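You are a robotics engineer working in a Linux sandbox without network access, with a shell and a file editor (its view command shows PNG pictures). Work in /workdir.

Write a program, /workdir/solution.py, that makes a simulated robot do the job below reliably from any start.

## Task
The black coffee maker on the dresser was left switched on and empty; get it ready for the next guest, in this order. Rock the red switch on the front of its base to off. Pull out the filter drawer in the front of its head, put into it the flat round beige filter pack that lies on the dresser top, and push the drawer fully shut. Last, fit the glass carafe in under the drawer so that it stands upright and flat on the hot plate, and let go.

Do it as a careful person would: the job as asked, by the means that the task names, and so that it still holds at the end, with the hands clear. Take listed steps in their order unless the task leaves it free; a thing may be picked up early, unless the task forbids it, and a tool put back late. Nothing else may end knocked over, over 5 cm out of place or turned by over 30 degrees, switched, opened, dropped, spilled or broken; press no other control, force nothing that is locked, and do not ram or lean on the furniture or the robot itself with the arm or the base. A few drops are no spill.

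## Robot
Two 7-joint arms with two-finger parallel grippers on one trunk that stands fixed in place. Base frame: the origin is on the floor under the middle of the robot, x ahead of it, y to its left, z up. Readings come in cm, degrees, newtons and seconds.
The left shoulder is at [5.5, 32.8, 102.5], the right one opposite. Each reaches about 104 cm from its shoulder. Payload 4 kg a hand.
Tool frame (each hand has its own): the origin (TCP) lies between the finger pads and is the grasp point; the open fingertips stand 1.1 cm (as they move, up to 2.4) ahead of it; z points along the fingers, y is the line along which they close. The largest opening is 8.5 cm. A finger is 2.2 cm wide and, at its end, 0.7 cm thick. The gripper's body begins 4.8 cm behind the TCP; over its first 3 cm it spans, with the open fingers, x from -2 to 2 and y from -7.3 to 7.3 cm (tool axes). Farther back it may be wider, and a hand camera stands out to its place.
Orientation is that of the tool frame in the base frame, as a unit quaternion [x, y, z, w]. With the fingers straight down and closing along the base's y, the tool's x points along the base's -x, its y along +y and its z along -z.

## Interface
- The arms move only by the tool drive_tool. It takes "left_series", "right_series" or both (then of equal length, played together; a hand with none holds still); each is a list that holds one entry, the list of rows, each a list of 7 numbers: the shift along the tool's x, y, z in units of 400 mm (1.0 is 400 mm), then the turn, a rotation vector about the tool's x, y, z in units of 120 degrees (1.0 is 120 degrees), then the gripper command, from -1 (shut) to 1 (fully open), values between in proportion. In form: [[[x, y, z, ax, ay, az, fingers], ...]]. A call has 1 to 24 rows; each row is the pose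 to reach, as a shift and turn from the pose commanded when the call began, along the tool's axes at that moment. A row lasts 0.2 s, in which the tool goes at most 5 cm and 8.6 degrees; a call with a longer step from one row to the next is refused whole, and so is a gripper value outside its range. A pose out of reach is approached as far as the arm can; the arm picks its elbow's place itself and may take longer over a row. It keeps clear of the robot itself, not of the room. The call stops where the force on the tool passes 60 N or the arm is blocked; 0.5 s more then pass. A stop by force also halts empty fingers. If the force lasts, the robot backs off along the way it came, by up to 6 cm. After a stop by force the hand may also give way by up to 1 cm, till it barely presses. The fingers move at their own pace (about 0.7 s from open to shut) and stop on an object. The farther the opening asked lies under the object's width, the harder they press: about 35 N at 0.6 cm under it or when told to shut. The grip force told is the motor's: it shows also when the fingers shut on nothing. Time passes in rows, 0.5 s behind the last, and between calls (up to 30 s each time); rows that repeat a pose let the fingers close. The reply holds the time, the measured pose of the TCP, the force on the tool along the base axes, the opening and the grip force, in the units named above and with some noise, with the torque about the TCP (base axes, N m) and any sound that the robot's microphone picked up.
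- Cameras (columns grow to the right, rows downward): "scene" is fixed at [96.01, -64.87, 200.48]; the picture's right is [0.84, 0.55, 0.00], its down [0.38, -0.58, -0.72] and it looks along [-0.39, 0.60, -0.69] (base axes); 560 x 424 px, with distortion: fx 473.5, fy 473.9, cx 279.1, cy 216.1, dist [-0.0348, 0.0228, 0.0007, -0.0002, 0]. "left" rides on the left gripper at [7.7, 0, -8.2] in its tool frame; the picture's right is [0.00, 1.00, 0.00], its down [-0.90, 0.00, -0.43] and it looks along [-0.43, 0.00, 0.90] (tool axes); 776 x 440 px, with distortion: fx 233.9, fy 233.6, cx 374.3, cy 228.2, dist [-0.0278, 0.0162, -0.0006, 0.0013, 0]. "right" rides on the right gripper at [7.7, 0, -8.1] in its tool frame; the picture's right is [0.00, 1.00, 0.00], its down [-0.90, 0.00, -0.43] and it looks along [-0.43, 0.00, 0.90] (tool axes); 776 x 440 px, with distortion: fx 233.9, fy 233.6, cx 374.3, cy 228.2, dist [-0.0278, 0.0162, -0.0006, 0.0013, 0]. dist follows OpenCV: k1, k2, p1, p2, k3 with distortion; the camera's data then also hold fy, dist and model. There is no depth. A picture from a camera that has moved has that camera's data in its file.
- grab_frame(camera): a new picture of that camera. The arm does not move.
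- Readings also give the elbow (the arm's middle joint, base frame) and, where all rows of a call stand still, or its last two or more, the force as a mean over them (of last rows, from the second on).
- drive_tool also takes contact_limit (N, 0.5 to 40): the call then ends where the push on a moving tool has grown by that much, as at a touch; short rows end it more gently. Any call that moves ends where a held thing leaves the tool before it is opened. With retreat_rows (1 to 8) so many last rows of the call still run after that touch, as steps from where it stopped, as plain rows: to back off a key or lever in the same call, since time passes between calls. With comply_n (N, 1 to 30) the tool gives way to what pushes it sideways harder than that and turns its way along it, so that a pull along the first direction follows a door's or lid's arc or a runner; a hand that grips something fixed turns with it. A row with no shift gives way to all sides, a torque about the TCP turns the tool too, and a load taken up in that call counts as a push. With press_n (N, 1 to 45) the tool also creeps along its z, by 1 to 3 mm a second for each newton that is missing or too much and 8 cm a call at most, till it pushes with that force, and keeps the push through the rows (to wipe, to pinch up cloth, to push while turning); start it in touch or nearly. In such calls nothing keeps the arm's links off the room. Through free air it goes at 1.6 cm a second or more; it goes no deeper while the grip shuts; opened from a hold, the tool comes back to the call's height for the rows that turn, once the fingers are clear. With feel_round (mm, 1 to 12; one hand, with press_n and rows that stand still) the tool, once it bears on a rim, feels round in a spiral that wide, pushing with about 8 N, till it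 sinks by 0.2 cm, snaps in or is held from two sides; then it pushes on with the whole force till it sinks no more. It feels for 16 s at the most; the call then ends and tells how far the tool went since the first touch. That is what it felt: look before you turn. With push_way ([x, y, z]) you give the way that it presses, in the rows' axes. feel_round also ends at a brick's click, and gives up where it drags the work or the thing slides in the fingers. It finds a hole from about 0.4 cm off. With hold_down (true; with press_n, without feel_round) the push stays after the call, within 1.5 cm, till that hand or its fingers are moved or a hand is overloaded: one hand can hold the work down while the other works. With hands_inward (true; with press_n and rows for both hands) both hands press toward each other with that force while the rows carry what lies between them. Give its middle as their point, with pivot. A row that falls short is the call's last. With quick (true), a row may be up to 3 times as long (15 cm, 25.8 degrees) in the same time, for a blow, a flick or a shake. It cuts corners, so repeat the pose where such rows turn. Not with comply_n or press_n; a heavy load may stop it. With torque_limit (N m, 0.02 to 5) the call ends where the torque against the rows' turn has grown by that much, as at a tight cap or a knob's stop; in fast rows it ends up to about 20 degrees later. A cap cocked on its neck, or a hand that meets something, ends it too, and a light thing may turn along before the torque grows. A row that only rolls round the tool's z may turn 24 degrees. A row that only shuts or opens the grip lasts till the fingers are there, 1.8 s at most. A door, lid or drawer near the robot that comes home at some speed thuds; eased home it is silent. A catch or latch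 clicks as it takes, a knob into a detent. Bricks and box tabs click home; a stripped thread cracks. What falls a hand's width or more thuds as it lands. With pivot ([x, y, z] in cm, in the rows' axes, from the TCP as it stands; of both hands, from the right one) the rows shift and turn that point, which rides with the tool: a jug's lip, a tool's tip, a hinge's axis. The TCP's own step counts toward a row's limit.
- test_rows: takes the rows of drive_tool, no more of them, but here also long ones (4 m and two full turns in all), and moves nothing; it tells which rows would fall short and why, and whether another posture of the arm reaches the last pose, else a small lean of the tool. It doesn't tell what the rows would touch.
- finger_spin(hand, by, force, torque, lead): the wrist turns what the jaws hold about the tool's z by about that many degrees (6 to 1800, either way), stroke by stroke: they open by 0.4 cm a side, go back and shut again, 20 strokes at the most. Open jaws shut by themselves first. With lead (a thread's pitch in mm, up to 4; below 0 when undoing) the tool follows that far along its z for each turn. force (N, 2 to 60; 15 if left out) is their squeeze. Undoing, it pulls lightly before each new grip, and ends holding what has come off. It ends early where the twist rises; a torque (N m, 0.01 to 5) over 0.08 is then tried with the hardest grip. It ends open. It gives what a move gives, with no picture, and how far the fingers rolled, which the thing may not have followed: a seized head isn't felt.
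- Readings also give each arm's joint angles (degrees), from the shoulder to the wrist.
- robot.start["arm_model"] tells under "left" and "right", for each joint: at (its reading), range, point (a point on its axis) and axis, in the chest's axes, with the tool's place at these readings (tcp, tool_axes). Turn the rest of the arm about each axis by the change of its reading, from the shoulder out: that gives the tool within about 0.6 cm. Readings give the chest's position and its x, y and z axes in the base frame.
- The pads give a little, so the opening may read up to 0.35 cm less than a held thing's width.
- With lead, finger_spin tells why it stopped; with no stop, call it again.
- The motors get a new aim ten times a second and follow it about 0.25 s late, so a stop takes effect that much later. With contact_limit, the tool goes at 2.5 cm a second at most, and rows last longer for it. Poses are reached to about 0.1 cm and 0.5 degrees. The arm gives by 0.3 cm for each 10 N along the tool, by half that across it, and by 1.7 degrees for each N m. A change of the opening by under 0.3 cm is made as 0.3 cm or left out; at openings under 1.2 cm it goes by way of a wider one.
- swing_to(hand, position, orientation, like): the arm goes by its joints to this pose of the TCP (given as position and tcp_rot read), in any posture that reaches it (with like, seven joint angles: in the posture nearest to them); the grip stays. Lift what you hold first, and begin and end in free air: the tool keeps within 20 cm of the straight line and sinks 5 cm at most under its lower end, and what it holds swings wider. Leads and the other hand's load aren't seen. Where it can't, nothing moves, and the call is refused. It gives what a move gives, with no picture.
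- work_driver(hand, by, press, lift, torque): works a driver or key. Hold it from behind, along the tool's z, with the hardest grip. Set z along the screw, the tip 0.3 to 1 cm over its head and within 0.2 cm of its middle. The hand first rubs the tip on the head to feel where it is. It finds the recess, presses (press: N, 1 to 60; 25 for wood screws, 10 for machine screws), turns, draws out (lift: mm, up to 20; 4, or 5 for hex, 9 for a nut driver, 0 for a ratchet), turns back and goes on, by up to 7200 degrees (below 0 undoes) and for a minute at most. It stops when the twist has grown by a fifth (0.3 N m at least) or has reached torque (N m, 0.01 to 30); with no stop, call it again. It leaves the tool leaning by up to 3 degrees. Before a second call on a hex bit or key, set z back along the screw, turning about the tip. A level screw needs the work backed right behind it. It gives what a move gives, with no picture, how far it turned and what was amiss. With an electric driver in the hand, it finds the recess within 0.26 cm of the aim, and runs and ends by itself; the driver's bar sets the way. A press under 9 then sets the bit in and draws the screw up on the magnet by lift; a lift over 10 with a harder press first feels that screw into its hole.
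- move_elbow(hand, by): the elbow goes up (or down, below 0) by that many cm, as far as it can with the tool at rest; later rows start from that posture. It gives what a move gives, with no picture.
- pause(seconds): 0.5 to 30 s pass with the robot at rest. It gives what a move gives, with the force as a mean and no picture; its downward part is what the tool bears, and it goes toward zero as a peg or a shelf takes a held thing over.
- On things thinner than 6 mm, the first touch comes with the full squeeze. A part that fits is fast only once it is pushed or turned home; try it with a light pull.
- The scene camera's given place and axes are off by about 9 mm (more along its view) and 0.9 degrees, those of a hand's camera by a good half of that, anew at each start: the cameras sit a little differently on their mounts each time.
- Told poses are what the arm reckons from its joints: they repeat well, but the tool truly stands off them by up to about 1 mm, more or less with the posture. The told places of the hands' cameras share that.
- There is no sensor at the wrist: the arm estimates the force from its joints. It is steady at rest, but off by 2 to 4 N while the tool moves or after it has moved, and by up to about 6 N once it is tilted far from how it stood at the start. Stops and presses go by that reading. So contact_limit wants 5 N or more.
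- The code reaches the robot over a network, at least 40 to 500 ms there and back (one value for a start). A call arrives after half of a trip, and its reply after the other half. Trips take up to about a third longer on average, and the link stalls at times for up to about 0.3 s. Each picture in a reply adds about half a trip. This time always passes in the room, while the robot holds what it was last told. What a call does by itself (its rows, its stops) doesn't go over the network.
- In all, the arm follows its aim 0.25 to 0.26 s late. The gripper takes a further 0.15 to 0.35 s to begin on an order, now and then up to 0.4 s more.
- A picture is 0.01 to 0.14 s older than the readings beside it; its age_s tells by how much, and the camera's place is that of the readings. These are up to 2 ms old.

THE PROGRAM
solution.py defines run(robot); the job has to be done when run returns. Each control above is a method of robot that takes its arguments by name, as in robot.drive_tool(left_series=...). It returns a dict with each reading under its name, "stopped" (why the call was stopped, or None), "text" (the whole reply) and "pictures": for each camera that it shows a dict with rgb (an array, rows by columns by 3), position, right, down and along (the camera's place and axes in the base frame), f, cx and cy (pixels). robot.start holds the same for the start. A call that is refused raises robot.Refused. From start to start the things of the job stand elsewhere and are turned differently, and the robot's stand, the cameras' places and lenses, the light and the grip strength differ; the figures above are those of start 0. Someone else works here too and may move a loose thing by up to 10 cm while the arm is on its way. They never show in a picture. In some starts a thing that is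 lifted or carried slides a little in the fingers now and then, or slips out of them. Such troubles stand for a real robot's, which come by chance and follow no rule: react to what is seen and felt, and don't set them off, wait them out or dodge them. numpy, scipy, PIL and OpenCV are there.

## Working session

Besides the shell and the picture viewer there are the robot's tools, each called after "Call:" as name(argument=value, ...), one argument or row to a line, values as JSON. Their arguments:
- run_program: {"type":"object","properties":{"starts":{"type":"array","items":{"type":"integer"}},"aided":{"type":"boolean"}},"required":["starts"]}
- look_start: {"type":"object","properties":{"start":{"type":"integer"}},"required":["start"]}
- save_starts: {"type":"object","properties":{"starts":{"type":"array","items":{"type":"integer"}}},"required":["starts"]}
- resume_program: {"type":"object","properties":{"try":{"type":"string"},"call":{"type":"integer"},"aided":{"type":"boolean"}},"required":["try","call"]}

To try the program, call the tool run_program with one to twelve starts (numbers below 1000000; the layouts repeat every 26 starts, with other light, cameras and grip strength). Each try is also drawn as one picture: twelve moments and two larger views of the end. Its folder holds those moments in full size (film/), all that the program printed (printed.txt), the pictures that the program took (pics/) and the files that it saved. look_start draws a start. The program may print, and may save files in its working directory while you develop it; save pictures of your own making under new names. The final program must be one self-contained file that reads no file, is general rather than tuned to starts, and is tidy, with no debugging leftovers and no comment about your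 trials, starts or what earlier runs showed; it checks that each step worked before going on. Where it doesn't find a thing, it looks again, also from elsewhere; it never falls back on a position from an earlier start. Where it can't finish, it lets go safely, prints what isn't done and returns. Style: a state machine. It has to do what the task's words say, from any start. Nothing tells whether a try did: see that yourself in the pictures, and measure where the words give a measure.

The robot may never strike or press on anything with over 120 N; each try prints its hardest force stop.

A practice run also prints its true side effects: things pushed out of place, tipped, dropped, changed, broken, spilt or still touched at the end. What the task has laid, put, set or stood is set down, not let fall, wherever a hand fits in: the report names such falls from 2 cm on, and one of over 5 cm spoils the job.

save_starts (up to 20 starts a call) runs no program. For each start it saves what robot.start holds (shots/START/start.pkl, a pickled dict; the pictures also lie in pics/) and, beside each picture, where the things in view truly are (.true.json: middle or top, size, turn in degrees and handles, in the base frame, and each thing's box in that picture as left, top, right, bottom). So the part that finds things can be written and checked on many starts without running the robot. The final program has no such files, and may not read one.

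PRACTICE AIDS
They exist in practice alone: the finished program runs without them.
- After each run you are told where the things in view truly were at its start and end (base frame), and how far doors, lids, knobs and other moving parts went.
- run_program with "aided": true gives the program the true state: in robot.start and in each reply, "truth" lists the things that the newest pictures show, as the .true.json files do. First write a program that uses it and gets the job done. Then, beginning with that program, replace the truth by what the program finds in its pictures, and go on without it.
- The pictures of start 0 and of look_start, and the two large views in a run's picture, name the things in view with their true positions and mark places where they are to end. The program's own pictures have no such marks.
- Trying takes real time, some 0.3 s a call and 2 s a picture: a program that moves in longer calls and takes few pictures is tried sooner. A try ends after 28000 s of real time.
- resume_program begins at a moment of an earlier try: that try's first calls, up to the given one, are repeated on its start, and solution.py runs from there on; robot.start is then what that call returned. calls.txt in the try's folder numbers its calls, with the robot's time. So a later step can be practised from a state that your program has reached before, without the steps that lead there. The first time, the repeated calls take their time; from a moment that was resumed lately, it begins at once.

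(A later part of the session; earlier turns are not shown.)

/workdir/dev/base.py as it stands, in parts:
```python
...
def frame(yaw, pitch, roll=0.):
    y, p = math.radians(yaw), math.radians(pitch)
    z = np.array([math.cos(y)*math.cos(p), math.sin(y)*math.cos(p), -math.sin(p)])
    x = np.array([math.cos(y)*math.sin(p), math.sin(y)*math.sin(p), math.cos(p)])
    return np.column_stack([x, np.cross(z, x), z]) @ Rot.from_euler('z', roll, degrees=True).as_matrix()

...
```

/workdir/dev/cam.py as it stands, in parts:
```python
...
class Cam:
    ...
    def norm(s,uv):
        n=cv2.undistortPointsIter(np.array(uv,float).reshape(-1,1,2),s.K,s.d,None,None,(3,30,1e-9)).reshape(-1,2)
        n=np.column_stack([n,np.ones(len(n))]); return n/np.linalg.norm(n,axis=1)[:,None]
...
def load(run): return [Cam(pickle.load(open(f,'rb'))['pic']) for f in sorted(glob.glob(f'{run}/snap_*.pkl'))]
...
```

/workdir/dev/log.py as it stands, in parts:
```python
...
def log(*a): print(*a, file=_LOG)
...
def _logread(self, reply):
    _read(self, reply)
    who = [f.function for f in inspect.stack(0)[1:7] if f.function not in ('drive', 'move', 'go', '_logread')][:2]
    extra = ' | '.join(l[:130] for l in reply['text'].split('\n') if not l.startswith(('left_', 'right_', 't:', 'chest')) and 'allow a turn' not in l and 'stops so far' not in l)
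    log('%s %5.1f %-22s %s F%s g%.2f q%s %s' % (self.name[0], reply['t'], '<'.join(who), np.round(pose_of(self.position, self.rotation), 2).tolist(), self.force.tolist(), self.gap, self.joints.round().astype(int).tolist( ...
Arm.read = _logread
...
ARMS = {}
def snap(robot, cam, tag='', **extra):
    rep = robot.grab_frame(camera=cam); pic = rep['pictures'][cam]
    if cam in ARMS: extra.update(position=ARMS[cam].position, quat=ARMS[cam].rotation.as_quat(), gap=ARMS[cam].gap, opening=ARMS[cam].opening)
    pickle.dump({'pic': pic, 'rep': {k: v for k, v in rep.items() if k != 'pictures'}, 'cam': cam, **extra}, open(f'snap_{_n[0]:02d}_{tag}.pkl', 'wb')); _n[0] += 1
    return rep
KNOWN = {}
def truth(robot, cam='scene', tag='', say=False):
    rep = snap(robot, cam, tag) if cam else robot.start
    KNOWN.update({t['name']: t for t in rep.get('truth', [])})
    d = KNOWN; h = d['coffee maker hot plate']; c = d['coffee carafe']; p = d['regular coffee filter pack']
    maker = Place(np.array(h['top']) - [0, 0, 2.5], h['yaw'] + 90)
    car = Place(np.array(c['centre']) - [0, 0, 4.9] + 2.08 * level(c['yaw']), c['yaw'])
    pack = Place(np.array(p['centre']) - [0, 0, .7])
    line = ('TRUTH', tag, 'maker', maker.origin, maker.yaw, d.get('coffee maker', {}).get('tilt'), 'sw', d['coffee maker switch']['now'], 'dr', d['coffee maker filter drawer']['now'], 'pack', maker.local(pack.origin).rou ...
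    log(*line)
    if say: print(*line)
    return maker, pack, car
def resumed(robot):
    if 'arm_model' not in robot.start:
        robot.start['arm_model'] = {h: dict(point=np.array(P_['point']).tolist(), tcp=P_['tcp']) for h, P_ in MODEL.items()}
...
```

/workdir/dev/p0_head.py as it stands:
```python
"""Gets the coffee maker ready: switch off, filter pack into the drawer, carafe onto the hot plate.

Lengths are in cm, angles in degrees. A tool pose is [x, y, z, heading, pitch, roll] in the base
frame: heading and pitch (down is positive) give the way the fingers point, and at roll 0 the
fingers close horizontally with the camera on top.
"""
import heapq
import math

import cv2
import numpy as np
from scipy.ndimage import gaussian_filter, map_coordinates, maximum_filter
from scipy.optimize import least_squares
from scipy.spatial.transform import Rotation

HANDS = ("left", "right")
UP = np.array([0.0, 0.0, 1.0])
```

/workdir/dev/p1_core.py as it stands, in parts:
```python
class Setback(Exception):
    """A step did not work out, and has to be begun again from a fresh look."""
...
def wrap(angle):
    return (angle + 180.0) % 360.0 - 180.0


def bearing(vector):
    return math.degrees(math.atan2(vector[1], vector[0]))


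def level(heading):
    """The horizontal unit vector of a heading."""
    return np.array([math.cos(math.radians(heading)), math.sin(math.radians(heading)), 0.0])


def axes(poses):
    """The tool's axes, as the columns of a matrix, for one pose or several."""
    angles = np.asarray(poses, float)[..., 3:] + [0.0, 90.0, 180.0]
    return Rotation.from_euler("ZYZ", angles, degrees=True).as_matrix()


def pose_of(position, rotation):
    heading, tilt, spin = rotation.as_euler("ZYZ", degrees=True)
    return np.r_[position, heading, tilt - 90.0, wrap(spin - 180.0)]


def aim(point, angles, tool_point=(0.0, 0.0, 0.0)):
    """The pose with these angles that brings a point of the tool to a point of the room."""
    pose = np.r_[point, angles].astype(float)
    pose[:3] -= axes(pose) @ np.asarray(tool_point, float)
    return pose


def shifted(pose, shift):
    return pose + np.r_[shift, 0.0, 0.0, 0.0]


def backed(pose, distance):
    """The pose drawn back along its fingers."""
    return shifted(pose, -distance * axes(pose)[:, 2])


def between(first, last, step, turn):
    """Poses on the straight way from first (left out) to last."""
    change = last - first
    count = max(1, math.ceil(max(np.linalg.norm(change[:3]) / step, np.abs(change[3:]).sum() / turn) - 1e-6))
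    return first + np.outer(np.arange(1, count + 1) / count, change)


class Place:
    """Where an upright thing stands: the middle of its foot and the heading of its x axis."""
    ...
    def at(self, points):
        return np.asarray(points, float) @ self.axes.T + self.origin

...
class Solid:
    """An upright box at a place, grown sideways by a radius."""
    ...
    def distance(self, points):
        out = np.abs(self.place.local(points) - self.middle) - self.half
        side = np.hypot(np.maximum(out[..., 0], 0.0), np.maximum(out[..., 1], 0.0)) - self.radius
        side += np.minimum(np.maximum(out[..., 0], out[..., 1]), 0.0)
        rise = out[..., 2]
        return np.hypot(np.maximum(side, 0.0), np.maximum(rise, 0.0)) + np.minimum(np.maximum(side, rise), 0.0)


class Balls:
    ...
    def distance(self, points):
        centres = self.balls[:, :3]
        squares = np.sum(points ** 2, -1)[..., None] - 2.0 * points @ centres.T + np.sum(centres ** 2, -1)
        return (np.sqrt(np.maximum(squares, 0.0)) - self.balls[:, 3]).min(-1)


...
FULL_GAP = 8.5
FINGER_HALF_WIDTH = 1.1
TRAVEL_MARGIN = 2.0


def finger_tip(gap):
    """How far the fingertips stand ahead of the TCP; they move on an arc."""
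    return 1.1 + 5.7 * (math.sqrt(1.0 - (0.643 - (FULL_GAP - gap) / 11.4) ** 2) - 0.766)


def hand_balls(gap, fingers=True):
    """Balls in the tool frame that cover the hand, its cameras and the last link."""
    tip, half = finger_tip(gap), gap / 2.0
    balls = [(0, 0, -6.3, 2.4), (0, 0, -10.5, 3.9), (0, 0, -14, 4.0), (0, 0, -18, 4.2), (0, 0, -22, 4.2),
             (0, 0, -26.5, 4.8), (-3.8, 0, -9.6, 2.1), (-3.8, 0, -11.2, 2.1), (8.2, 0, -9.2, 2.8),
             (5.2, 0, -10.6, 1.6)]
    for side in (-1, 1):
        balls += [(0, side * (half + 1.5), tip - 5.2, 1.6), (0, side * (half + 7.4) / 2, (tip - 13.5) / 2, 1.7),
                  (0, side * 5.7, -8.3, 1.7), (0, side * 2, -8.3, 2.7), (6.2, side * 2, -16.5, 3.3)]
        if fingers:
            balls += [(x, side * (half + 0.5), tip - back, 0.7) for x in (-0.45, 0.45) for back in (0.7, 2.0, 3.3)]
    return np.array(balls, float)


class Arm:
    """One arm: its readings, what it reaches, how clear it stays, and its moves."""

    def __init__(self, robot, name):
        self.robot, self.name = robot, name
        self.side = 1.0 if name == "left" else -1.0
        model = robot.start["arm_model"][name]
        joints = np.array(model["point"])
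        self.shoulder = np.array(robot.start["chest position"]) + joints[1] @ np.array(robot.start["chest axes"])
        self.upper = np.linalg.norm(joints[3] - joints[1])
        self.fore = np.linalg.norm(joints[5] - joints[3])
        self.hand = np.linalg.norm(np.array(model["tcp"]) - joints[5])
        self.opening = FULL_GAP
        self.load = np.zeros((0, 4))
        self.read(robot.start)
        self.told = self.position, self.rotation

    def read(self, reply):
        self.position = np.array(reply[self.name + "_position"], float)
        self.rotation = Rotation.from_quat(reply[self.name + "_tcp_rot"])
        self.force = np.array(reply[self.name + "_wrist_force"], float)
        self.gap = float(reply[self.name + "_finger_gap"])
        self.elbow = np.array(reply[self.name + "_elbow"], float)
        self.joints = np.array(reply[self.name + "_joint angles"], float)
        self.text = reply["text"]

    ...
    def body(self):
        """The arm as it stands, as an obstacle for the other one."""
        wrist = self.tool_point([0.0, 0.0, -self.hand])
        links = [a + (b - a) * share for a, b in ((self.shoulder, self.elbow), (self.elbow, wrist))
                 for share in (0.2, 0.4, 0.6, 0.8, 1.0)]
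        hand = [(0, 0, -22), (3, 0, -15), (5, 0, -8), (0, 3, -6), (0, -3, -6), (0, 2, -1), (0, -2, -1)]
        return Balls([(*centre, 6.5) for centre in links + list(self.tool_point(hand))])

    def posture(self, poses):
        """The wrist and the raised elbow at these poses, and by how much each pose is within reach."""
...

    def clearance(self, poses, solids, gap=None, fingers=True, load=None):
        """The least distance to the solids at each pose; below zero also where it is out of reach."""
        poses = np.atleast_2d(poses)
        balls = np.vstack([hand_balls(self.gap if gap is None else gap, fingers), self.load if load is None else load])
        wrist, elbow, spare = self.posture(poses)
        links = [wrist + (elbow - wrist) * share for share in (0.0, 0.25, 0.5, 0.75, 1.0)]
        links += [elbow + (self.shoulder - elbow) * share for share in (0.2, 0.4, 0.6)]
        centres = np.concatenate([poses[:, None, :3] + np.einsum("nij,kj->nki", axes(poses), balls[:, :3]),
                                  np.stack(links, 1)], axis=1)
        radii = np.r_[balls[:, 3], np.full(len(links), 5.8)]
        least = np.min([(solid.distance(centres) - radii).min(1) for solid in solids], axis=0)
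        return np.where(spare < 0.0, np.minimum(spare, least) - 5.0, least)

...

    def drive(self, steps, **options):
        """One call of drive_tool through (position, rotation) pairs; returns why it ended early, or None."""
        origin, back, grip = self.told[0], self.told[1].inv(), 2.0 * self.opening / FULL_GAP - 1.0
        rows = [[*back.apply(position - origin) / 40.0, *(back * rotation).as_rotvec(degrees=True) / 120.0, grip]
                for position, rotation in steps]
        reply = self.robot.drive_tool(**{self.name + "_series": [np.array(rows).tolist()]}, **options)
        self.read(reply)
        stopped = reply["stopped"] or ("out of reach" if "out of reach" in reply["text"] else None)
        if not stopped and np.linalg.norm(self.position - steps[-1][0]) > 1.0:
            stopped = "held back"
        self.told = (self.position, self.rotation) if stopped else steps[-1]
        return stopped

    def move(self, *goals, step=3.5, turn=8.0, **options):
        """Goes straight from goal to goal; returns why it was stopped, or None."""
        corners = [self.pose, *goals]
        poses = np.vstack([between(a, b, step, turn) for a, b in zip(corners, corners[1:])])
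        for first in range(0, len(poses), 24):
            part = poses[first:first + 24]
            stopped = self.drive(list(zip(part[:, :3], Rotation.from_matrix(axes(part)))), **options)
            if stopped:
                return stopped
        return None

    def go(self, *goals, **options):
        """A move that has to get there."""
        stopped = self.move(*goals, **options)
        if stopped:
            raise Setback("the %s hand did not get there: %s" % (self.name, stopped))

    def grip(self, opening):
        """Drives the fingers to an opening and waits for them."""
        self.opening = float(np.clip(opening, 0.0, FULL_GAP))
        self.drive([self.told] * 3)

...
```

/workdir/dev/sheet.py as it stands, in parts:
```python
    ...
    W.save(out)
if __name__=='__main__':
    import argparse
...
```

```bash
cd /workdir && grep -h heard runs/011_start7/log.txt | cut -c1-30,110-220; python - <<'EOF'
import re
s=open('dev/p1_core.py').read()
a=s.index('    def clearance(self'); b=s.index('    def drive(self')
s=s[:a]+'''    def clearance(self, poses, solids, gap=None, touch=(), load=None):
        """The least distance to the solids at each pose; below zero also where it is out of reach.

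        The solids in touch may be met by the fingers and their load, but not by the rest of the hand.
        """
        poses = np.atleast_2d(poses)
        palm, fingers = hand_balls(self.gap if gap is None else gap)
        balls = np.vstack([palm, fingers, self.load if load is None else load])
        wrist, elbow, spare = self.posture(poses)
        links = [wrist + (elbow - wrist) * share for share in (0.0, 0.25, 0.5, 0.75, 1.0)]
        links += [elbow + (self.shoulder - elbow) * share for share in (0.2, 0.4, 0.6)]
        hand = poses[:, None, :3] + np.einsum("nij,kj->nki", axes(poses), balls[:, :3])
        centres = np.concatenate([np.stack(links, 1), hand], axis=1)
        radii, rest = np.r_[np.full(len(links), LINK_RADIUS), balls[:, 3]], len(links) + len(palm)
        least = np.min([(solid.distance(centres) - radii).min(1) for solid in solids]
                       + [(solid.distance(centres[:, :rest]) - radii[:rest]).min(1) for solid in touch], axis=0)
        return np.where(spare < 0.0, np.minimum(spare, least) - 5.0, least)

    def way_clearance(self, poses, solids, **shape):
        """The least clearance on the straight ways through these poses."""
        steps = [poses[0]] + [between(a, b, 1.5, 5.0) for a, b in zip(poses, poses[1:])]
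        return self.clearance(np.vstack(steps), solids, **shape).min()

    def route(self, goal, solids, start=None, flat=False, allowed=None, **shape):
        """Waypoints to the goal that keep clear of the solids: the shortest way over a small roadmap.

        A flat way keeps the height and the lean of its ends; allowed sorts out other waypoints.
        """
        start, rng = self.pose if start is None else start, np.random.default_rng(0)
        line = start + rng.uniform(0.0, 1.0, (600, 1)) * (goal - start)
        spread = rng.normal(0.0, 1.0, (600, 6)) * rng.uniform(0.3, 1.6, (600, 1))
        exits = [shifted(end, up * UP - back * level(end[3])) for end in (start, goal)
                 for back, up in ((0, 4), (0, 10), (5, 0), (12, 0), (5, 4), (10, 8), (16, 12)) if not (flat and up)]
        spots = np.vstack([exits, line + spread * ([8, 8, 0, 18, 0, 0] if flat else [9, 9, 7, 15, 8, 0])])
        if allowed:
            spots = spots[allowed(spots)]
        spots = spots[self.clearance(spots, solids, **shape) > TRAVEL_MARGIN][:100]
        nodes = np.vstack([start, goal, spots])
        room = np.minimum(self.clearance(nodes, solids, **shape) - 0.2, TRAVEL_MARGIN)
        scaled = nodes * [1, 1, 1, 0.25, 0.25, 0.15]
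        length = np.linalg.norm(scaled[:, None] - scaled[None], axis=2) + 3.0
        queue, came_from = [(0.0, 0.0, 0, 0)], {}
        while queue and 1 not in came_from:
            _, cost, node, parent = heapq.heappop(queue)
            if node in came_from:
                continue
            steps = between(nodes[parent], nodes[node], 1.2, 4.0)
            needed = np.min([room[end] + 0.08 * np.linalg.norm(steps[:, :3] - nodes[end, :3], axis=1)
                             for end in (parent, node)], axis=0)
            if node and np.any(self.clearance(steps, solids, **shape) < np.minimum(needed, TRAVEL_MARGIN - 0.2)):
                continue
            came_from[node] = parent
            for other in set(range(len(nodes))) - set(came_from):
                total = cost + length[node, other]
                heapq.heappush(queue, (total + (other != 1) * length[other, 1], total, other, node))
        if 1 not in came_from:
            raise Setback("the %s hand has no free way" % self.name)
        way = [1]
        while came_from[way[-1]]:
            way.append(came_from[way[-1]])
        return [nodes[node] for node in reversed(way)]

'''+s[b:]
a=s.index('def hand_balls'); b=s.index('class Arm:')
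s=s[:a]+'''def hand_balls(gap):
    """Balls in the tool frame that cover the hand with its camera and last link, and those of the fingers."""
    tip, half = finger_tip(gap), gap / 2.0
    palm = [(0, 0, -6.3, 2.4), (0, 0, -10.5, 3.9), (0, 0, -14, 4.0), (0, 0, -18, 4.2), (0, 0, -22, 4.2),
            (0, 0, -26.5, 4.8), (-3.8, 0, -9.6, 2.1), (-3.8, 0, -11.2, 2.1), (8.2, 0, -9.2, 2.8), (5.2, 0, -10.6, 1.6)]
    fingers = []
    for side in (-1, 1):
        palm += [(0, side * (half + 1.5), tip - 5.2, 1.6), (0, side * (half + 7.4) / 2, (tip - 13.5) / 2, 1.7),
                 (0, side * 5.7, -8.3, 1.7), (0, side * 2, -8.3, 2.7), (6.2, side * 2, -16.5, 3.3)]
        fingers += [(x, side * (half + 0.5), tip - back, 0.7) for x in (-0.45, 0.45) for back in (0.7, 2.0, 3.3)]
    return np.array(palm, float), np.array(fingers, float)


'''+s[b:]
s=s.replace('TRAVEL_MARGIN = 2.0\n','LINK_RADIUS = 5.8\nTRAVEL_MARGIN = 2.0\nNO_LOAD = np.zeros((0, 4))\n').replace('self.load = np.zeros((0, 4))','self.load = NO_LOAD')
s=s.replace('''        poses = np.vstack([between(a, b, step, turn) for a, b in zip(corners, corners[1:])])
''','''        legs = [np.vstack([between(a, b, step, turn), b]) for a, b in zip(corners, corners[1:])]
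        poses = np.vstack(legs)
''')
a=s.index('    def grip(self')
s=s[:a]+'''    def feel(self, goal, step=0.3):
        """Creeps toward the goal; tells whether it met something on the way."""
        stopped = self.move(goal, step=step, contact_limit=6.0)
        if stopped and ("reach" in stopped or "left the tool" in stopped):
            raise Setback("the %s hand did not get there: %s" % (self.name, stopped))
        return bool(stopped)

    def trim(self):
        """In free air: takes up any lasting difference between the told and the measured pose."""
        turn = math.degrees((self.told[1].inv() * self.rotation).magnitude())
        if np.linalg.norm(self.position - self.told[0]) > 0.22 or turn > 0.6:
            self.told = self.position, self.rotation

    def grip(self, opening):
        """Drives the fingers to an opening and waits for them."""
        self.opening = float(np.clip(opening, 0.0, FULL_GAP))
        self.drive([self.told] * 3)

    def raise_elbow(self):
        """Brings the elbow back up when it has drifted down."""
        sunk = self.posture(self.pose[None])[1][0, 2] - self.elbow[2]
        if sunk > 5.0:
            self.read(self.robot.move_elbow(hand=self.name, by=float(sunk)))

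    def swing(self, pose):
        """Goes by the joints to a pose in free air, into the posture with the elbow up and the wrist unwound."""
        like = [-self.side * bearing(pose[:3] - self.shoulder), -20.0, 0.0, 90.0, 0.0, 55.0, 0.0]
        rotation = Rotation.from_matrix(axes(pose))
        self.read(self.robot.swing_to(hand=self.name, position=pose[:3].tolist(), like=like,
                                      orientation=rotation.as_quat().tolist()))
        self.told = pose[:3], rotation
        self.trim()
'''
open('dev/p1_core.py','w').write(s)
EOF
cat > dev/p2_shapes.py <<'EOF'


# ---------------------------------------------------------------- the shapes of the things
# Coffee maker: origin on the dresser top under the hot plate's middle, x into the machine, y to its left.

PLATE_TOP = 2.5
ROCKER = np.array([-7.15, -4.0, 1.35])      # the middle of the switch's face
LAMP = np.array([-6.4, 0.0, 1.1])
TAB_FRONT, TAB_HEIGHT, TAB_WIDTH = -7.8, 17.2, 5.0
DRAWER_TRAVEL, DRAWER_FLOOR, DRAWER_RIM, DRAWER_HALF_WIDTH = 10.0, 14.7, 19.5, 4.7
PACK_RADIUS, PACK_HEIGHT = 3.55, 1.4
# Carafe: origin under its axis, x away from its handle.
CARAFE_RADIUS, CARAFE_HEIGHT, RIM_RADIUS = 5.05, 9.8, 4.1
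HANDLE_REACH, HANDLE_HEIGHT, HANDLE_RADIUS = 8.55, 9.0, 0.6


def dresser_solids(maker):
    return [Solid(maker, (-31, -150, -115), (60, 200, 0))]


def room_solids(maker):
    """The zones beside and behind the machine where the television and other things stand, and the wall."""
    return [Solid(maker, (-5, 17, 0), (60, 200, 90)), Solid(maker, (-15, 40, 0), (60, 200, 4)),
            Solid(maker, (10, -45, 0), (60, 200, 12)), Solid(maker, (26, -150, 0), (60, 200, 120))]


def base_solids(maker, height=PLATE_TOP):
    return [Solid(maker, (-7.2, -6.5, 0), (14.7, 6.5, height))]


def head_solids(maker):
    return [Solid(maker, (5.4, -5.5, 0), (14.7, 5.5, 18.5)), Solid(maker, (-5.1, -6.2, 13.7), (7.3, 6.2, 20)),
            Solid(maker, (-5.8, -6.5, 19.8), (7.4, 6.5, 21.6))]


def drawer_solids(maker, out):
    return [Solid(maker, (-3.2 - out, -3.2, 14.4), (0, 3.2, DRAWER_RIM), 1.8),
            Solid(maker, (TAB_FRONT - out, -2.5, 16.8), (-out, 2.5, 17.6))]


def pack_solids(pack, height=PACK_HEIGHT):
    return [Solid(pack, (0, 0, 0), (0, 0, height), PACK_RADIUS + 0.2)]


def glass_solids(carafe):
    return [Solid(carafe, (0, 0, 0), (0, 0, 7.5), CARAFE_RADIUS), Solid(carafe, (0, 0, 0), (0, 0, CARAFE_HEIGHT), 4.5)]


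def handle_solids(carafe):
    return [Solid(carafe, (-HANDLE_REACH, 0, 2.2), (0, 0, HANDLE_HEIGHT + HANDLE_RADIUS), HANDLE_RADIUS)]
EOF
cat > dev/p4_job.py <<'EOF'


# ---------------------------------------------------------------- the job

FINGER_CORNER = -FINGER_HALF_WIDTH      # the tool's x at the fingers' lower edge
STAND_OFF = 6.0                         # the last look before a contact is from this far back
LEAST_CLEARANCE = 0.15
PACK_GAP, TAB_GAP, HANDLE_GAP = 2.0 * PACK_RADIUS, 7.0, 3.4
HANDLE_GRIP = np.array([-HANDLE_REACH, 0.0, 5.8])
CARRY_LIFT, ENTRY_LIFT, ENTRY_X = 1.7, PLATE_TOP + 1.25, -14.5
SETBACKS_PER_STEP, MOST_STEPS = 5, 70

Plan = collections.namedtuple("Plan", "score arm choice")


def lowest_corner(point, heading, pitch, gap):
    """The pose that brings the lower corner of the fingertips to a point."""
    return aim(point, (heading, pitch, 0.0), (FINGER_CORNER, 0.0, finger_tip(gap)))


def pack_grasp(pack, heading, pitch):
    """The fingers on both ends of a diameter, their corners just over what the pack lies on."""
    return lowest_corner(pack.origin + 0.2 * UP + 0.2 * level(heading), heading, pitch, PACK_GAP)


def handle_grasp(carafe, slant, pitch):
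    """The fingers on the upright bar of the handle, turned by slant from pointing at the glass."""
    return aim(carafe.at(HANDLE_GRIP), (carafe.yaw + slant, pitch, 0.0), (0.0, 0.0, 1.1))


def load_balls(pose, centres, radius):
    """Balls round points of the room as a load of the tool at this pose."""
    local = (np.atleast_2d(centres) - pose[:3]) @ axes(pose)
    return np.column_stack([local, np.full(len(local), radius)])


class Job:
    """The state machine. Each state is a method that checks its own result and returns the next state."""

    def __init__(self, robot):
        self.robot = robot
        self.arms = [Arm(robot, name) for name in HANDS]
        self.arm = self.arms[0]
        self.sight = Sight(robot)
        self.rest_bodies = {}
        self.held = None
        self.setbacks = collections.Counter()
        self.to_do = ["switch the coffee maker off", "put the filter pack into the drawer", "shut the drawer",
                      "stand the carafe on the hot plate"]

    def run(self):
        state = self.unfold
        for _ in range(MOST_STEPS):
            try:
                state = state()
            except (Setback, self.robot.Refused) as trouble:
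                print("%s: %s" % (state.__name__, trouble))
                self.setbacks[state.__name__] += 1
                self.attempt(self.let_go)
                if self.setbacks[state.__name__] > SETBACKS_PER_STEP:
                    break
            if state is None:
                break
        self.attempt(self.let_go)
        self.attempt(self.rest)
        print("Not done: " + "; ".join(self.to_do) if self.to_do else "The coffee maker is ready.")

    def attempt(self, action):
        try:
            action()
        except (Setback, self.robot.Refused) as trouble:
            print("%s: %s" % (action.__name__, trouble))

    def tick_off(self, word):
        self.to_do = [step for step in self.to_do if word not in step]

    # ------------------------------------------------------------ getting about

    def obstacles(self, arm, *left_out, out=None):
        """The solids that an arm has to mind, but for the named ones."""
        return [solid for name, solids in self.solids(arm, out).items() if name not in left_out for solid in solids]

    def only(self, *names):
        solids = self.solids(self.arm)
        return [solid for name in names for solid in solids.get(name, [])]

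    def solids(self, arm, out=None):
        sight, other = self.sight, self.arms[1 - self.arms.index(arm)]
        solids = {"other arm": [other.body() if other is not self.arm else self.rest_bodies[other.name]]}
        if sight.maker:
            solids.update(dresser=dresser_solids(sight.maker), room=room_solids(sight.maker),
                          base=base_solids(sight.maker), head=head_solids(sight.maker),
                          drawer=drawer_solids(sight.maker, sight.out if out is None else out))
        if sight.pack and self.held != "pack":
            solids.update(pack=pack_solids(sight.pack))
        if sight.carafe and self.held != "carafe":
            solids.update(glass=glass_solids(sight.carafe), handle=handle_solids(sight.carafe))
        return solids

    def best(self, choices, rate, arms=None):
        """The arm and the choice that rate best, or None. rate gives a clearance and a penalty."""
        plans = []
        for arm in arms or self.arms:
            for choice in choices:
                clearance, penalty = rate(arm, *choice)
                if clearance > LEAST_CLEARANCE:
                    plans.append(Plan(min(clearance, 1.5) - penalty - 0.4 * (arm is not self.arm), arm, choice))
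        return max(plans, key=lambda plan: plan.score, default=None)

    def take_turn(self, plan, purpose):
        """Makes the plan's arm the working one and returns the plan's choice."""
        if plan is None:
            raise Setback("no hand has room to " + purpose)
        if plan.arm is not self.arm:
            self.rest()
            self.arm = plan.arm
        if not self.sight.calibrated(self.arm):
            self.calibrate()
        return plan.choice

    def travel(self, goal, gap=None):
        """Goes to a pose through free air, and has the fingers at the given opening before it comes close."""
        arm = self.arm
        if gap is not None and abs(gap - arm.opening) > 0.1:
            arm.grip(gap)
        arm.go(*arm.route(goal, self.obstacles(arm)))
        arm.raise_elbow()
        arm.trim()

    def rest_pose(self, arm):
        return np.r_[arm.shoulder + [36.0, 0.0, 43.5], -15.0 * arm.side, 25.0, 0.0]

    def rest(self):
        self.travel(self.rest_pose(self.arm))

    def let_go(self):
        """Sets down what the hand holds, and draws the hand back from whatever it is at."""
        arm = self.arm
        if self.held and arm.gap > arm.opening + 0.4:
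            (self.set_carafe_aside if self.held == "carafe" else self.set_pack_aside)()
        self.held, arm.load = None, NO_LOAD
        if arm.gap > arm.opening + 0.4:
            arm.grip(arm.gap + 1.5)
        if self.sight.maker and arm.clearance(arm.pose, self.obstacles(arm))[0] < 1.0:
            arm.move(backed(arm.pose, STAND_OFF), step=1.5)

    # ------------------------------------------------------------ looking

    def look(self, arm=None):
        self.sight.look(arm or self.arm, self.held)

    def look_from(self, spots):
        """Looks from the first of these spots [x, y, z, turn, pitch] of the machine's frame that the hand gets to."""
        maker, arm = self.sight.maker, self.arm
        for x, y, z, turn, pitch in spots:
            pose = np.r_[maker.at([x, y, z]), maker.yaw + turn, pitch, 0.0]
            if arm.clearance(pose, self.obstacles(arm))[0] > TRAVEL_MARGIN:
                self.travel(pose)
                return self.look() or True
        return False

    def calibrate(self):
        """Shows the machine to the working hand's camera from several sides, to learn how that camera sits."""
        arm = self.arm
        if arm.opening < FULL_GAP:
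            arm.grip(FULL_GAP)
        self.sight.begin_calibration(arm)
        back = -self.sight.out
        for spots in ([(back - 19, 13, 27, -35, 30), (back - 22, 6, 27, -18, 30)],
                      [(back - 19, -13, 27, 35, 30), (back - 22, -6, 27, 18, 30), (back - 22, 0, 27, 0, 35)],
                      [(back - 19, 0, 19, 0, 15), (back - 19, 0, 24, 0, 25)]):
            self.look_from(spots)
        self.sight.end_calibration(arm)

    def search(self, name):
        """Looks for a thing, from ever other places, till it is seen."""
        self.look()
        for y, turn in ((0, 0), (-16, 0), (12, -10), (-22, -20), (-12, 25), (8, 20)):
            if name in self.sight.seen:
                return
            self.look_from([(-24, y, 27, turn, 40), (-27, y, 30, turn, 30), (-27, y / 2, 30, turn / 2, 25)])
        for camera in [arm for arm in self.arms if arm is not self.arm] + ["scene"]:
            if name not in self.sight.seen:
                self.look(camera)
        if name not in self.sight.seen:
            raise Setback("the %s is not to be seen" % name)

    def close_in(self, name, choose, grasp, gap):
        """Comes up to a loose thing in stages, with a fresh look at each, and returns the choice of grasp."""
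        near = False
        for _ in range(8):
            if getattr(self.sight, name) is None:
                self.search(name)
            before = getattr(self.sight, name)
            choice = choose()
            arm, pose = self.arm, backed(grasp(before, *choice[:2]), STAND_OFF)
            high = shifted(backed(pose, 3.0), (self.sight.maker.origin[2] + 15.0 - pose[2]) * UP)
            near = near or arm.clearance(high, self.obstacles(arm), gap)[0] < TRAVEL_MARGIN
            self.travel(pose if near else high, gap)
            self.look()
            now = getattr(self.sight, name)
            if name not in self.sight.seen:
                setattr(self.sight, name, None)
                near = False
            elif near and np.linalg.norm(grasp(now, *choice[:2])[:3] - grasp(before, *choice[:2])[:3]) < 1.0:
                return choice
            else:
                near = True
        raise Setback("the %s does not stay in one place" % name)

    # ------------------------------------------------------------ states: the start

    def unfold(self):
        """Raises both hands to where they overlook the dresser."""
        for arm in self.arms:
            if arm.name not in self.rest_bodies:
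                arm.drive([(arm.position + np.array([-6.0, 0.0, 11.0]) * share, arm.rotation)
                           for share in (0.25, 0.5, 0.75, 1.0)])
                arm.swing(self.rest_pose(arm))
                self.rest_bodies[arm.name] = arm.body()
        return self.find_maker

    def find_maker(self):
        for turn in (0.0, 55.0, -30.0):
            for arm in self.arms:
                if turn:
                    arm.go(self.rest_pose(arm) + [0.0, 0.0, 0.0, turn * arm.side, 0.0, 0.0])
                self.look(arm)
                if turn:
                    arm.go(self.rest_pose(arm))
            if self.sight.maker:
                self.arm = min(self.arms, key=lambda arm: np.linalg.norm(self.sight.maker.origin - arm.shoulder))
                return self.find_things
        raise Setback("the coffee maker is not to be seen")

    def find_things(self):
        if not self.sight.calibrated(self.arm):
            self.calibrate()
        for name in ("carafe", "pack"):
            if getattr(self.sight, name) is None:
                self.search(name)
        return self.switch_off

    # ------------------------------------------------------------ states: the switch

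    def rocker_stroke(self, turn, pitch, ahead=0.0, deeper=0.0):
        """From the stand-off onto the rocker's upper ledge, and down and out, which rocks its top forward."""
        maker = self.sight.maker
        x = -6.65 + ahead - 0.4 * abs(math.sin(math.radians(turn)))
        points = ((x, 3.0), (x, 2.1), (x - 0.35, 1.62 - deeper), (x - 1.3, 2.0))
        poses = [lowest_corner(maker.at([px, ROCKER[1], pz]), maker.yaw + turn, pitch, 0.0) for px, pz in points]
        return [backed(poses[0], STAND_OFF - 1.0)] + poses

    def plan_switch(self, *left_out):
        def rate(arm, turn, pitch):
            solids = self.obstacles(arm, "base", *left_out)
            return (arm.way_clearance(self.rocker_stroke(turn, pitch), solids, gap=0.0, touch=self.only("base")),
                    abs(turn) / 25.0 + abs(pitch - 30.0) / 15.0)
        return self.best(list(itertools.product(range(-30, 31, 10), (25, 30, 35))), rate)

    def switch_off(self):
        if self.plan_switch() is None:
            if self.plan_switch("pack"):
                return self.shift_pack
            if self.plan_switch("pack", "glass", "handle"):
                return self.shift_carafe
        choice = self.take_turn(self.plan_switch(), "press the switch")
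        arm = self.arm
        for ahead, deeper in ((0.0, 0.0), (0.0, 0.25), (0.2, 0.25), (-0.2, 0.35), (0.1, 0.55)):
            self.travel(self.rocker_stroke(*choice)[0], gap=0.0)
            self.look()
            if self.sight.lamp_on is False:
                break
            start, over, on, rocked, free = self.rocker_stroke(*choice, ahead, deeper)
            arm.go(over, step=1.5)
            arm.go(on, rocked, step=0.2)
            arm.go(free, start, step=1.5)
        else:
            self.look()
        if self.sight.lamp_on is not False:
            raise Setback("the lamp has not gone out")
        self.tick_off("switch")
        return self.open_drawer

    # ------------------------------------------------------------ states: the drawer

    def tab_grasp(self, out, pitch):
        maker = self.sight.maker
        return aim(maker.at([TAB_FRONT + 1.9 - out, 0.0, TAB_HEIGHT]), (maker.yaw, pitch, 0.0),
                   (0.0, 0.0, finger_tip(TAB_WIDTH)))

    def tab_push(self, out, pitch):
        maker = self.sight.maker
        return aim(maker.at([TAB_FRONT - out, 0.0, TAB_HEIGHT]), (maker.yaw, pitch, 0.0), (0.0, 0.0, finger_tip(0.0)))

    def plan_drawer(self, pose, gap):
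        def rate(arm, pitch):
            way = [pose(0.0, pitch), pose(DRAWER_TRAVEL + STAND_OFF, pitch)]
            return arm.way_clearance(way, self.obstacles(arm, "drawer", "head"), gap=gap), abs(pitch - 12.0) / 20.0
        return self.best([(12,), (20,), (28,)], rate)

    def open_drawer(self):
        if self.sight.pack and self.sight.out < 1.0 and self.plan_pack(out=DRAWER_TRAVEL) is None:
            return self.shift_pack
        pitch, = self.take_turn(self.plan_drawer(self.tab_grasp, TAB_GAP), "pull the drawer")
        arm, sight = self.arm, self.sight
        self.travel(self.tab_grasp(sight.out + STAND_OFF, pitch), TAB_GAP)
        self.look()
        arm.go(self.tab_grasp(sight.out, pitch), step=1.5)
        arm.grip(0.0)
        if abs(arm.gap - TAB_WIDTH) > 0.6:
            raise Setback("the fingers missed the drawer's tab")
        arm.go(self.tab_grasp(sight.out + 0.6, pitch), step=0.2)
        arm.go(self.tab_grasp(DRAWER_TRAVEL + 0.25, pitch), step=0.7)
        sight.out = DRAWER_TRAVEL
        arm.grip(TAB_GAP)
        arm.go(self.tab_grasp(DRAWER_TRAVEL + STAND_OFF, pitch))
        self.look()
        if sight.out < DRAWER_TRAVEL - 0.5:
            raise Setback("the drawer is not fully out")
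        return self.load_pack

    def shut_drawer(self):
        pitch, = self.take_turn(self.plan_drawer(self.tab_push, 0.0), "push the drawer")
        arm, sight = self.arm, self.sight
        self.travel(self.tab_push(sight.out + STAND_OFF - 1.0, pitch), gap=0.0)
        self.look()
        arm.go(self.tab_push(sight.out + 0.5, pitch), step=1.5)
        arm.go(self.tab_push(min(sight.out, 1.0), pitch), step=0.7)
        arm.go(self.tab_push(-0.45, pitch), step=0.2)
        sight.out = 0.0
        arm.go(self.tab_push(STAND_OFF, pitch), step=1.5)
        self.look_from([(-15, 11 * side, 22, -45 * side, 30) for side in (arm.side, -arm.side)] + [(-17, 0, 24, 0, 30)])
        if sight.out > 0.3:
            raise Setback("the drawer is not fully shut")
        if "put the filter pack into the drawer" in self.to_do:
            return self.shift_pack
        self.tick_off("shut")
        return self.fit_carafe

    # ------------------------------------------------------------ states: the filter pack

    def drawer_entry(self, turn, pitch):
        """Along the drawer's diagonal, where the fingers have most room: over it, at its rim, and at the deepest."""
        maker = self.sight.maker
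        heading, lean = maker.yaw + turn, math.radians(pitch)
        room = DRAWER_HALF_WIDTH * math.sqrt(2.0) - PACK_RADIUS
        ahead = min(room - 0.85 - 2.0 * FINGER_HALF_WIDTH * math.sin(lean), 0.85)
        depth = min((ahead + room - 1.15) * math.tan(lean), 3.3)
        middle = maker.at([-self.sight.out, 0.0, DRAWER_RIM])
        return [lowest_corner(middle + along * level(heading) + rise * UP, heading, pitch, PACK_GAP)
                for along, rise in ((-1.2, 2.2), (0.2, 0.0), (ahead, 0.8 - depth), (ahead, -depth))]

    def plan_entry(self, arm):
        def rate(arm, turn, pitch):
            solids = self.obstacles(arm, "drawer", "head", "pack")
            way = self.drawer_entry(turn, pitch)
            return arm.way_clearance(way, solids, gap=PACK_GAP, touch=self.only("head"), load=NO_LOAD), -pitch / 8.0
        return self.best(list(itertools.product((-45, 45), range(30, 53, 2))), rate, [arm])

    def plan_pack(self, *left_out, out=None):
        pack, yaw = self.sight.pack, self.sight.maker.yaw
        entries = {arm: self.plan_entry(arm) for arm in self.arms} if self.sight.out > 5.0 else None

        def rate(arm, heading, pitch):
            grasp = pack_grasp(pack, heading, pitch)
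            solids = self.obstacles(arm, "dresser", "pack", *left_out, out=out)
            if self.sight.maker.local(pack.origin)[2] > 1.0:
                solids = self.obstacles(arm, "dresser", "pack", "base", *left_out, out=out)
            clearance = min(arm.way_clearance([backed(grasp, STAND_OFF), grasp, shifted(grasp, 0.8 * UP)], solids,
                                              gap=FULL_GAP),
                            arm.clearance(grasp, self.only("room"), FULL_GAP, self.only("dresser", "base"))[0] + 1.0)
            penalty = abs(heading - bearing(pack.origin - arm.shoulder)) / 60.0 + (pitch - 30.0) / 15.0
            if entries:
                return (clearance, penalty - entries[arm].choice[1] / 8.0) if entries[arm] else (-1.0, 0.0)
            return clearance, penalty
        return self.best(list(itertools.product(yaw + np.arange(-80, 81, 10), (30, 36, 44))), rate)

    def take_pack(self):
        choice = self.close_in("pack", lambda: self.take_turn(self.plan_pack(), "take the pack"), pack_grasp, FULL_GAP)
        arm = self.arm
        grasp = pack_grasp(self.sight.pack, *choice)
        arm.go(backed(grasp, 3.6), step=1.5)
        before = self.sight.pack
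        self.look()
        if "pack" not in self.sight.seen or np.linalg.norm(self.sight.pack.origin - before.origin) > 0.8:
            raise Setback("the pack is no longer where it was")
        grasp = pack_grasp(self.sight.pack, *choice)
        arm.go(shifted(grasp, 1.5 * UP - 0.8 * level(choice[0])), step=1.0)
        if arm.feel(shifted(grasp, 0.5 * UP)):
            raise Setback("a finger came down on the pack")
        arm.go(grasp, step=0.3)
        arm.grip(PACK_GAP - 0.8)
        if not PACK_GAP - 0.35 < arm.gap < PACK_GAP + 0.5:
            arm.grip(FULL_GAP)
            raise Setback("the fingers missed the pack")
        self.held = "pack"
        arm.load = load_balls(grasp, self.sight.pack.origin + PACK_HEIGHT / 2.0 * UP, PACK_RADIUS)
        self.pack_pitch = choice[1]
        arm.go(shifted(grasp, 0.8 * UP), step=0.5)

    def carry(self, goal, solids, flat=False):
        """Goes to a pose with the load over the dresser's top all the way."""
        arm, maker = self.arm, self.sight.maker

        def over_top(poses):
            spots = maker.local(poses[:, :3] + axes(poses) @ arm.load[0, :3])
            return (spots[:, 0] > -23.5) & (spots[:, 1] > -37.0)
        arm.go(*arm.route(goal, solids, flat=flat, allowed=over_top), step=2.2, turn=5.5)
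        arm.trim()

    def release(self, gap):
        self.arm.grip(gap)
        self.held, self.arm.load = None, NO_LOAD

    def set_pack_aside(self):
        """Lays the held pack on a free spot beside the drawer's way."""
        arm, maker = self.arm, self.sight.maker

        def pose(x, y, turn):
            return pack_grasp(Place(maker.at([x, y, 0.0])), maker.yaw + turn, self.pack_pitch)

        def rate(arm, x, y, turn):
            way = [pose(x, y, turn), backed(pose(x, y, turn), STAND_OFF)]
            solids = self.obstacles(arm, "dresser", out=DRAWER_TRAVEL)
            return arm.way_clearance(way, solids, gap=FULL_GAP) - 1.0, np.linalg.norm(way[0][:3] - arm.position) / 15.0
        plan = self.best(list(itertools.product((-14, -19), (11, 15, -11, -15), (-45, -20, 0, 20, 45))), rate, [arm])
        if plan is None:
            raise Setback("there is no free spot for the pack")
        spot = pose(*plan.choice)
        self.carry(shifted(spot, 0.8 * UP), self.obstacles(arm, "dresser") + dresser_solids(Place(maker.origin - 3.0 * UP, maker.yaw)))
        arm.go(spot, step=0.3)
        self.release(FULL_GAP)
        self.sight.pack = Place(maker.at([*plan.choice[:2], 0.0]))
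        arm.go(backed(spot, STAND_OFF), step=1.5)
        self.look()

    def shift_pack(self):
        if self.sight.pack and self.plan_pack() is None and self.plan_pack("glass", "handle"):
            return self.shift_carafe
        self.take_pack()
        self.set_pack_aside()
        return self.switch_off if "switch the coffee maker off" in self.to_do else self.open_drawer

    def pack_in_drawer(self):
        spot = self.sight.pack and self.sight.maker.local(self.sight.pack.origin) - [-self.sight.out, 0.0, DRAWER_FLOOR]
        return "pack" in self.sight.seen and np.abs(spot[:2]).max() < 2.0 and abs(spot[2]) < 1.0

    def load_pack(self):
        if self.sight.pack is None or self.setbacks["load_pack"]:
            self.search("pack")
        if not self.pack_in_drawer():
            if self.sight.out < DRAWER_TRAVEL - 0.5:
                return self.open_drawer
            if self.plan_pack() is None:
                if self.plan_pack(out=0.0):
                    return self.shut_drawer
                if self.plan_pack("glass", "handle", out=0.0):
                    return self.shift_carafe
            self.take_pack()
            self.lower_pack()
            if not self.pack_in_drawer():
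                raise Setback("the pack does not lie in the drawer")
        self.tick_off("pack")
        return self.shut_drawer

    def lower_pack(self):
        arm = self.arm
        choice = self.take_turn(self.plan_entry(arm), "reach into the drawer")
        self.carry(self.drawer_entry(*choice)[0], self.obstacles(arm))
        self.look()
        over, rim, deep, deepest = self.drawer_entry(*choice)
        arm.go(rim, deep, step=0.7)
        if arm.feel(deepest):
            arm.go(shifted(arm.pose, 0.15 * UP))
        self.release(arm.gap + 0.45)
        self.sight.pack = Place(self.sight.maker.at([-self.sight.out, 0.0, DRAWER_FLOOR]))
        arm.go(deep, rim, over, step=1.0)
        self.look()

    # ------------------------------------------------------------ states: the carafe

    def carafe_load(self, slant, pitch):
        upright = Place(np.zeros(3))
        return load_balls(handle_grasp(upright, slant, pitch), [(0.0, 0.0, 6.0)], CARAFE_RADIUS)

    def held_at(self, spot, turn, slant, pitch):
        """The hand's pose with the carafe at a spot of the machine's frame."""
        maker = self.sight.maker
        return handle_grasp(Place(maker.at(spot), maker.yaw + turn), slant, pitch)

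    def rate_take(self, arm, carafe, slant, pitch):
        grasp = handle_grasp(carafe, slant, pitch)
        solids = self.obstacles(arm, "glass", "handle") + glass_solids(carafe)
        return arm.way_clearance([backed(grasp, STAND_OFF), grasp], solids, gap=HANDLE_GAP, load=NO_LOAD)

    def rate_fit(self, arm, turn, slant, pitch):
        way = [self.held_at(spot, turn, slant, pitch)
               for spot in ((ENTRY_X, 0, CARRY_LIFT), (ENTRY_X, 0, ENTRY_LIFT), (0, 0, ENTRY_LIFT), (0, 0, PLATE_TOP))]
        return arm.way_clearance(way + [backed(way[-1], STAND_OFF)], self.obstacles(arm, "glass", "handle"),
                                 gap=HANDLE_GAP, load=NO_LOAD)

    def plan_carafe(self, to_plate):
        """The grasp of the handle, and how the carafe is turned on the plate if it is to go there at once."""
        carafe, maker = self.sight.carafe, self.sight.maker
        plans = []
        for arm, slant, pitch in itertools.product(self.arms, range(-100, 101, 10), (14, 22, 32)):
            if abs(wrap(carafe.yaw + slant - maker.yaw)) > 110.0:
                continue
            take = self.rate_take(arm, carafe, slant, pitch)
            if take < LEAST_CLEARANCE:
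                continue
            penalty = (abs(slant) / 80.0) ** 2 + abs(pitch - 20.0) / 30.0 - min(take, 1.5)
            penalty += (wrap(carafe.yaw + slant - bearing(carafe.origin - arm.shoulder)) / 70.0) ** 2

            def rate(arm, slant, pitch, turn):
                clearance = self.rate_fit(arm, turn, slant, pitch) if to_plate else 1.5
                return clearance, penalty + (turn / 90.0) ** 2
            turns = [turn for turn in range(-75, 76, 15) if abs(turn + slant) <= 60] if to_plate else [0]
            plans.append(self.best([(slant, pitch, turn) for turn in turns], rate, [arm]))
        return max(filter(None, plans), key=lambda plan: plan.score, default=None)

    def take_carafe(self, to_plate):
        def choose():
            return self.take_turn(self.plan_carafe(to_plate), "take the carafe")

        def grasp(carafe, slant, pitch):
            pose = handle_grasp(carafe, slant, pitch)
            pose[3] = wrap(pose[3])
            return pose
        choice = self.close_in("carafe", choose, grasp, HANDLE_GAP)
        arm, pose = self.arm, grasp(self.sight.carafe, *choice[:2])
        arm.go(backed(pose, 3.0), step=1.5)
        before = self.sight.carafe
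        self.look()
        if "carafe" not in self.sight.seen or np.linalg.norm(self.sight.carafe.origin - before.origin) > 0.8:
            raise Setback("the carafe is no longer where it was")
        pose = grasp(self.sight.carafe, *choice[:2])
        arm.go(pose, step=0.8)
        arm.grip(0.0)
        if not 0.7 < arm.gap < 1.8:
            arm.grip(HANDLE_GAP)
            raise Setback("the fingers missed the handle")
        self.held, self.grip_angles = "carafe", choice[:2]
        arm.load = self.carafe_load(*choice[:2])
        self.taken_at = pose
        return choice

    def carry_solids(self):
        """The obstacles for a carafe that is carried low: what lies on the dresser counts as tall."""
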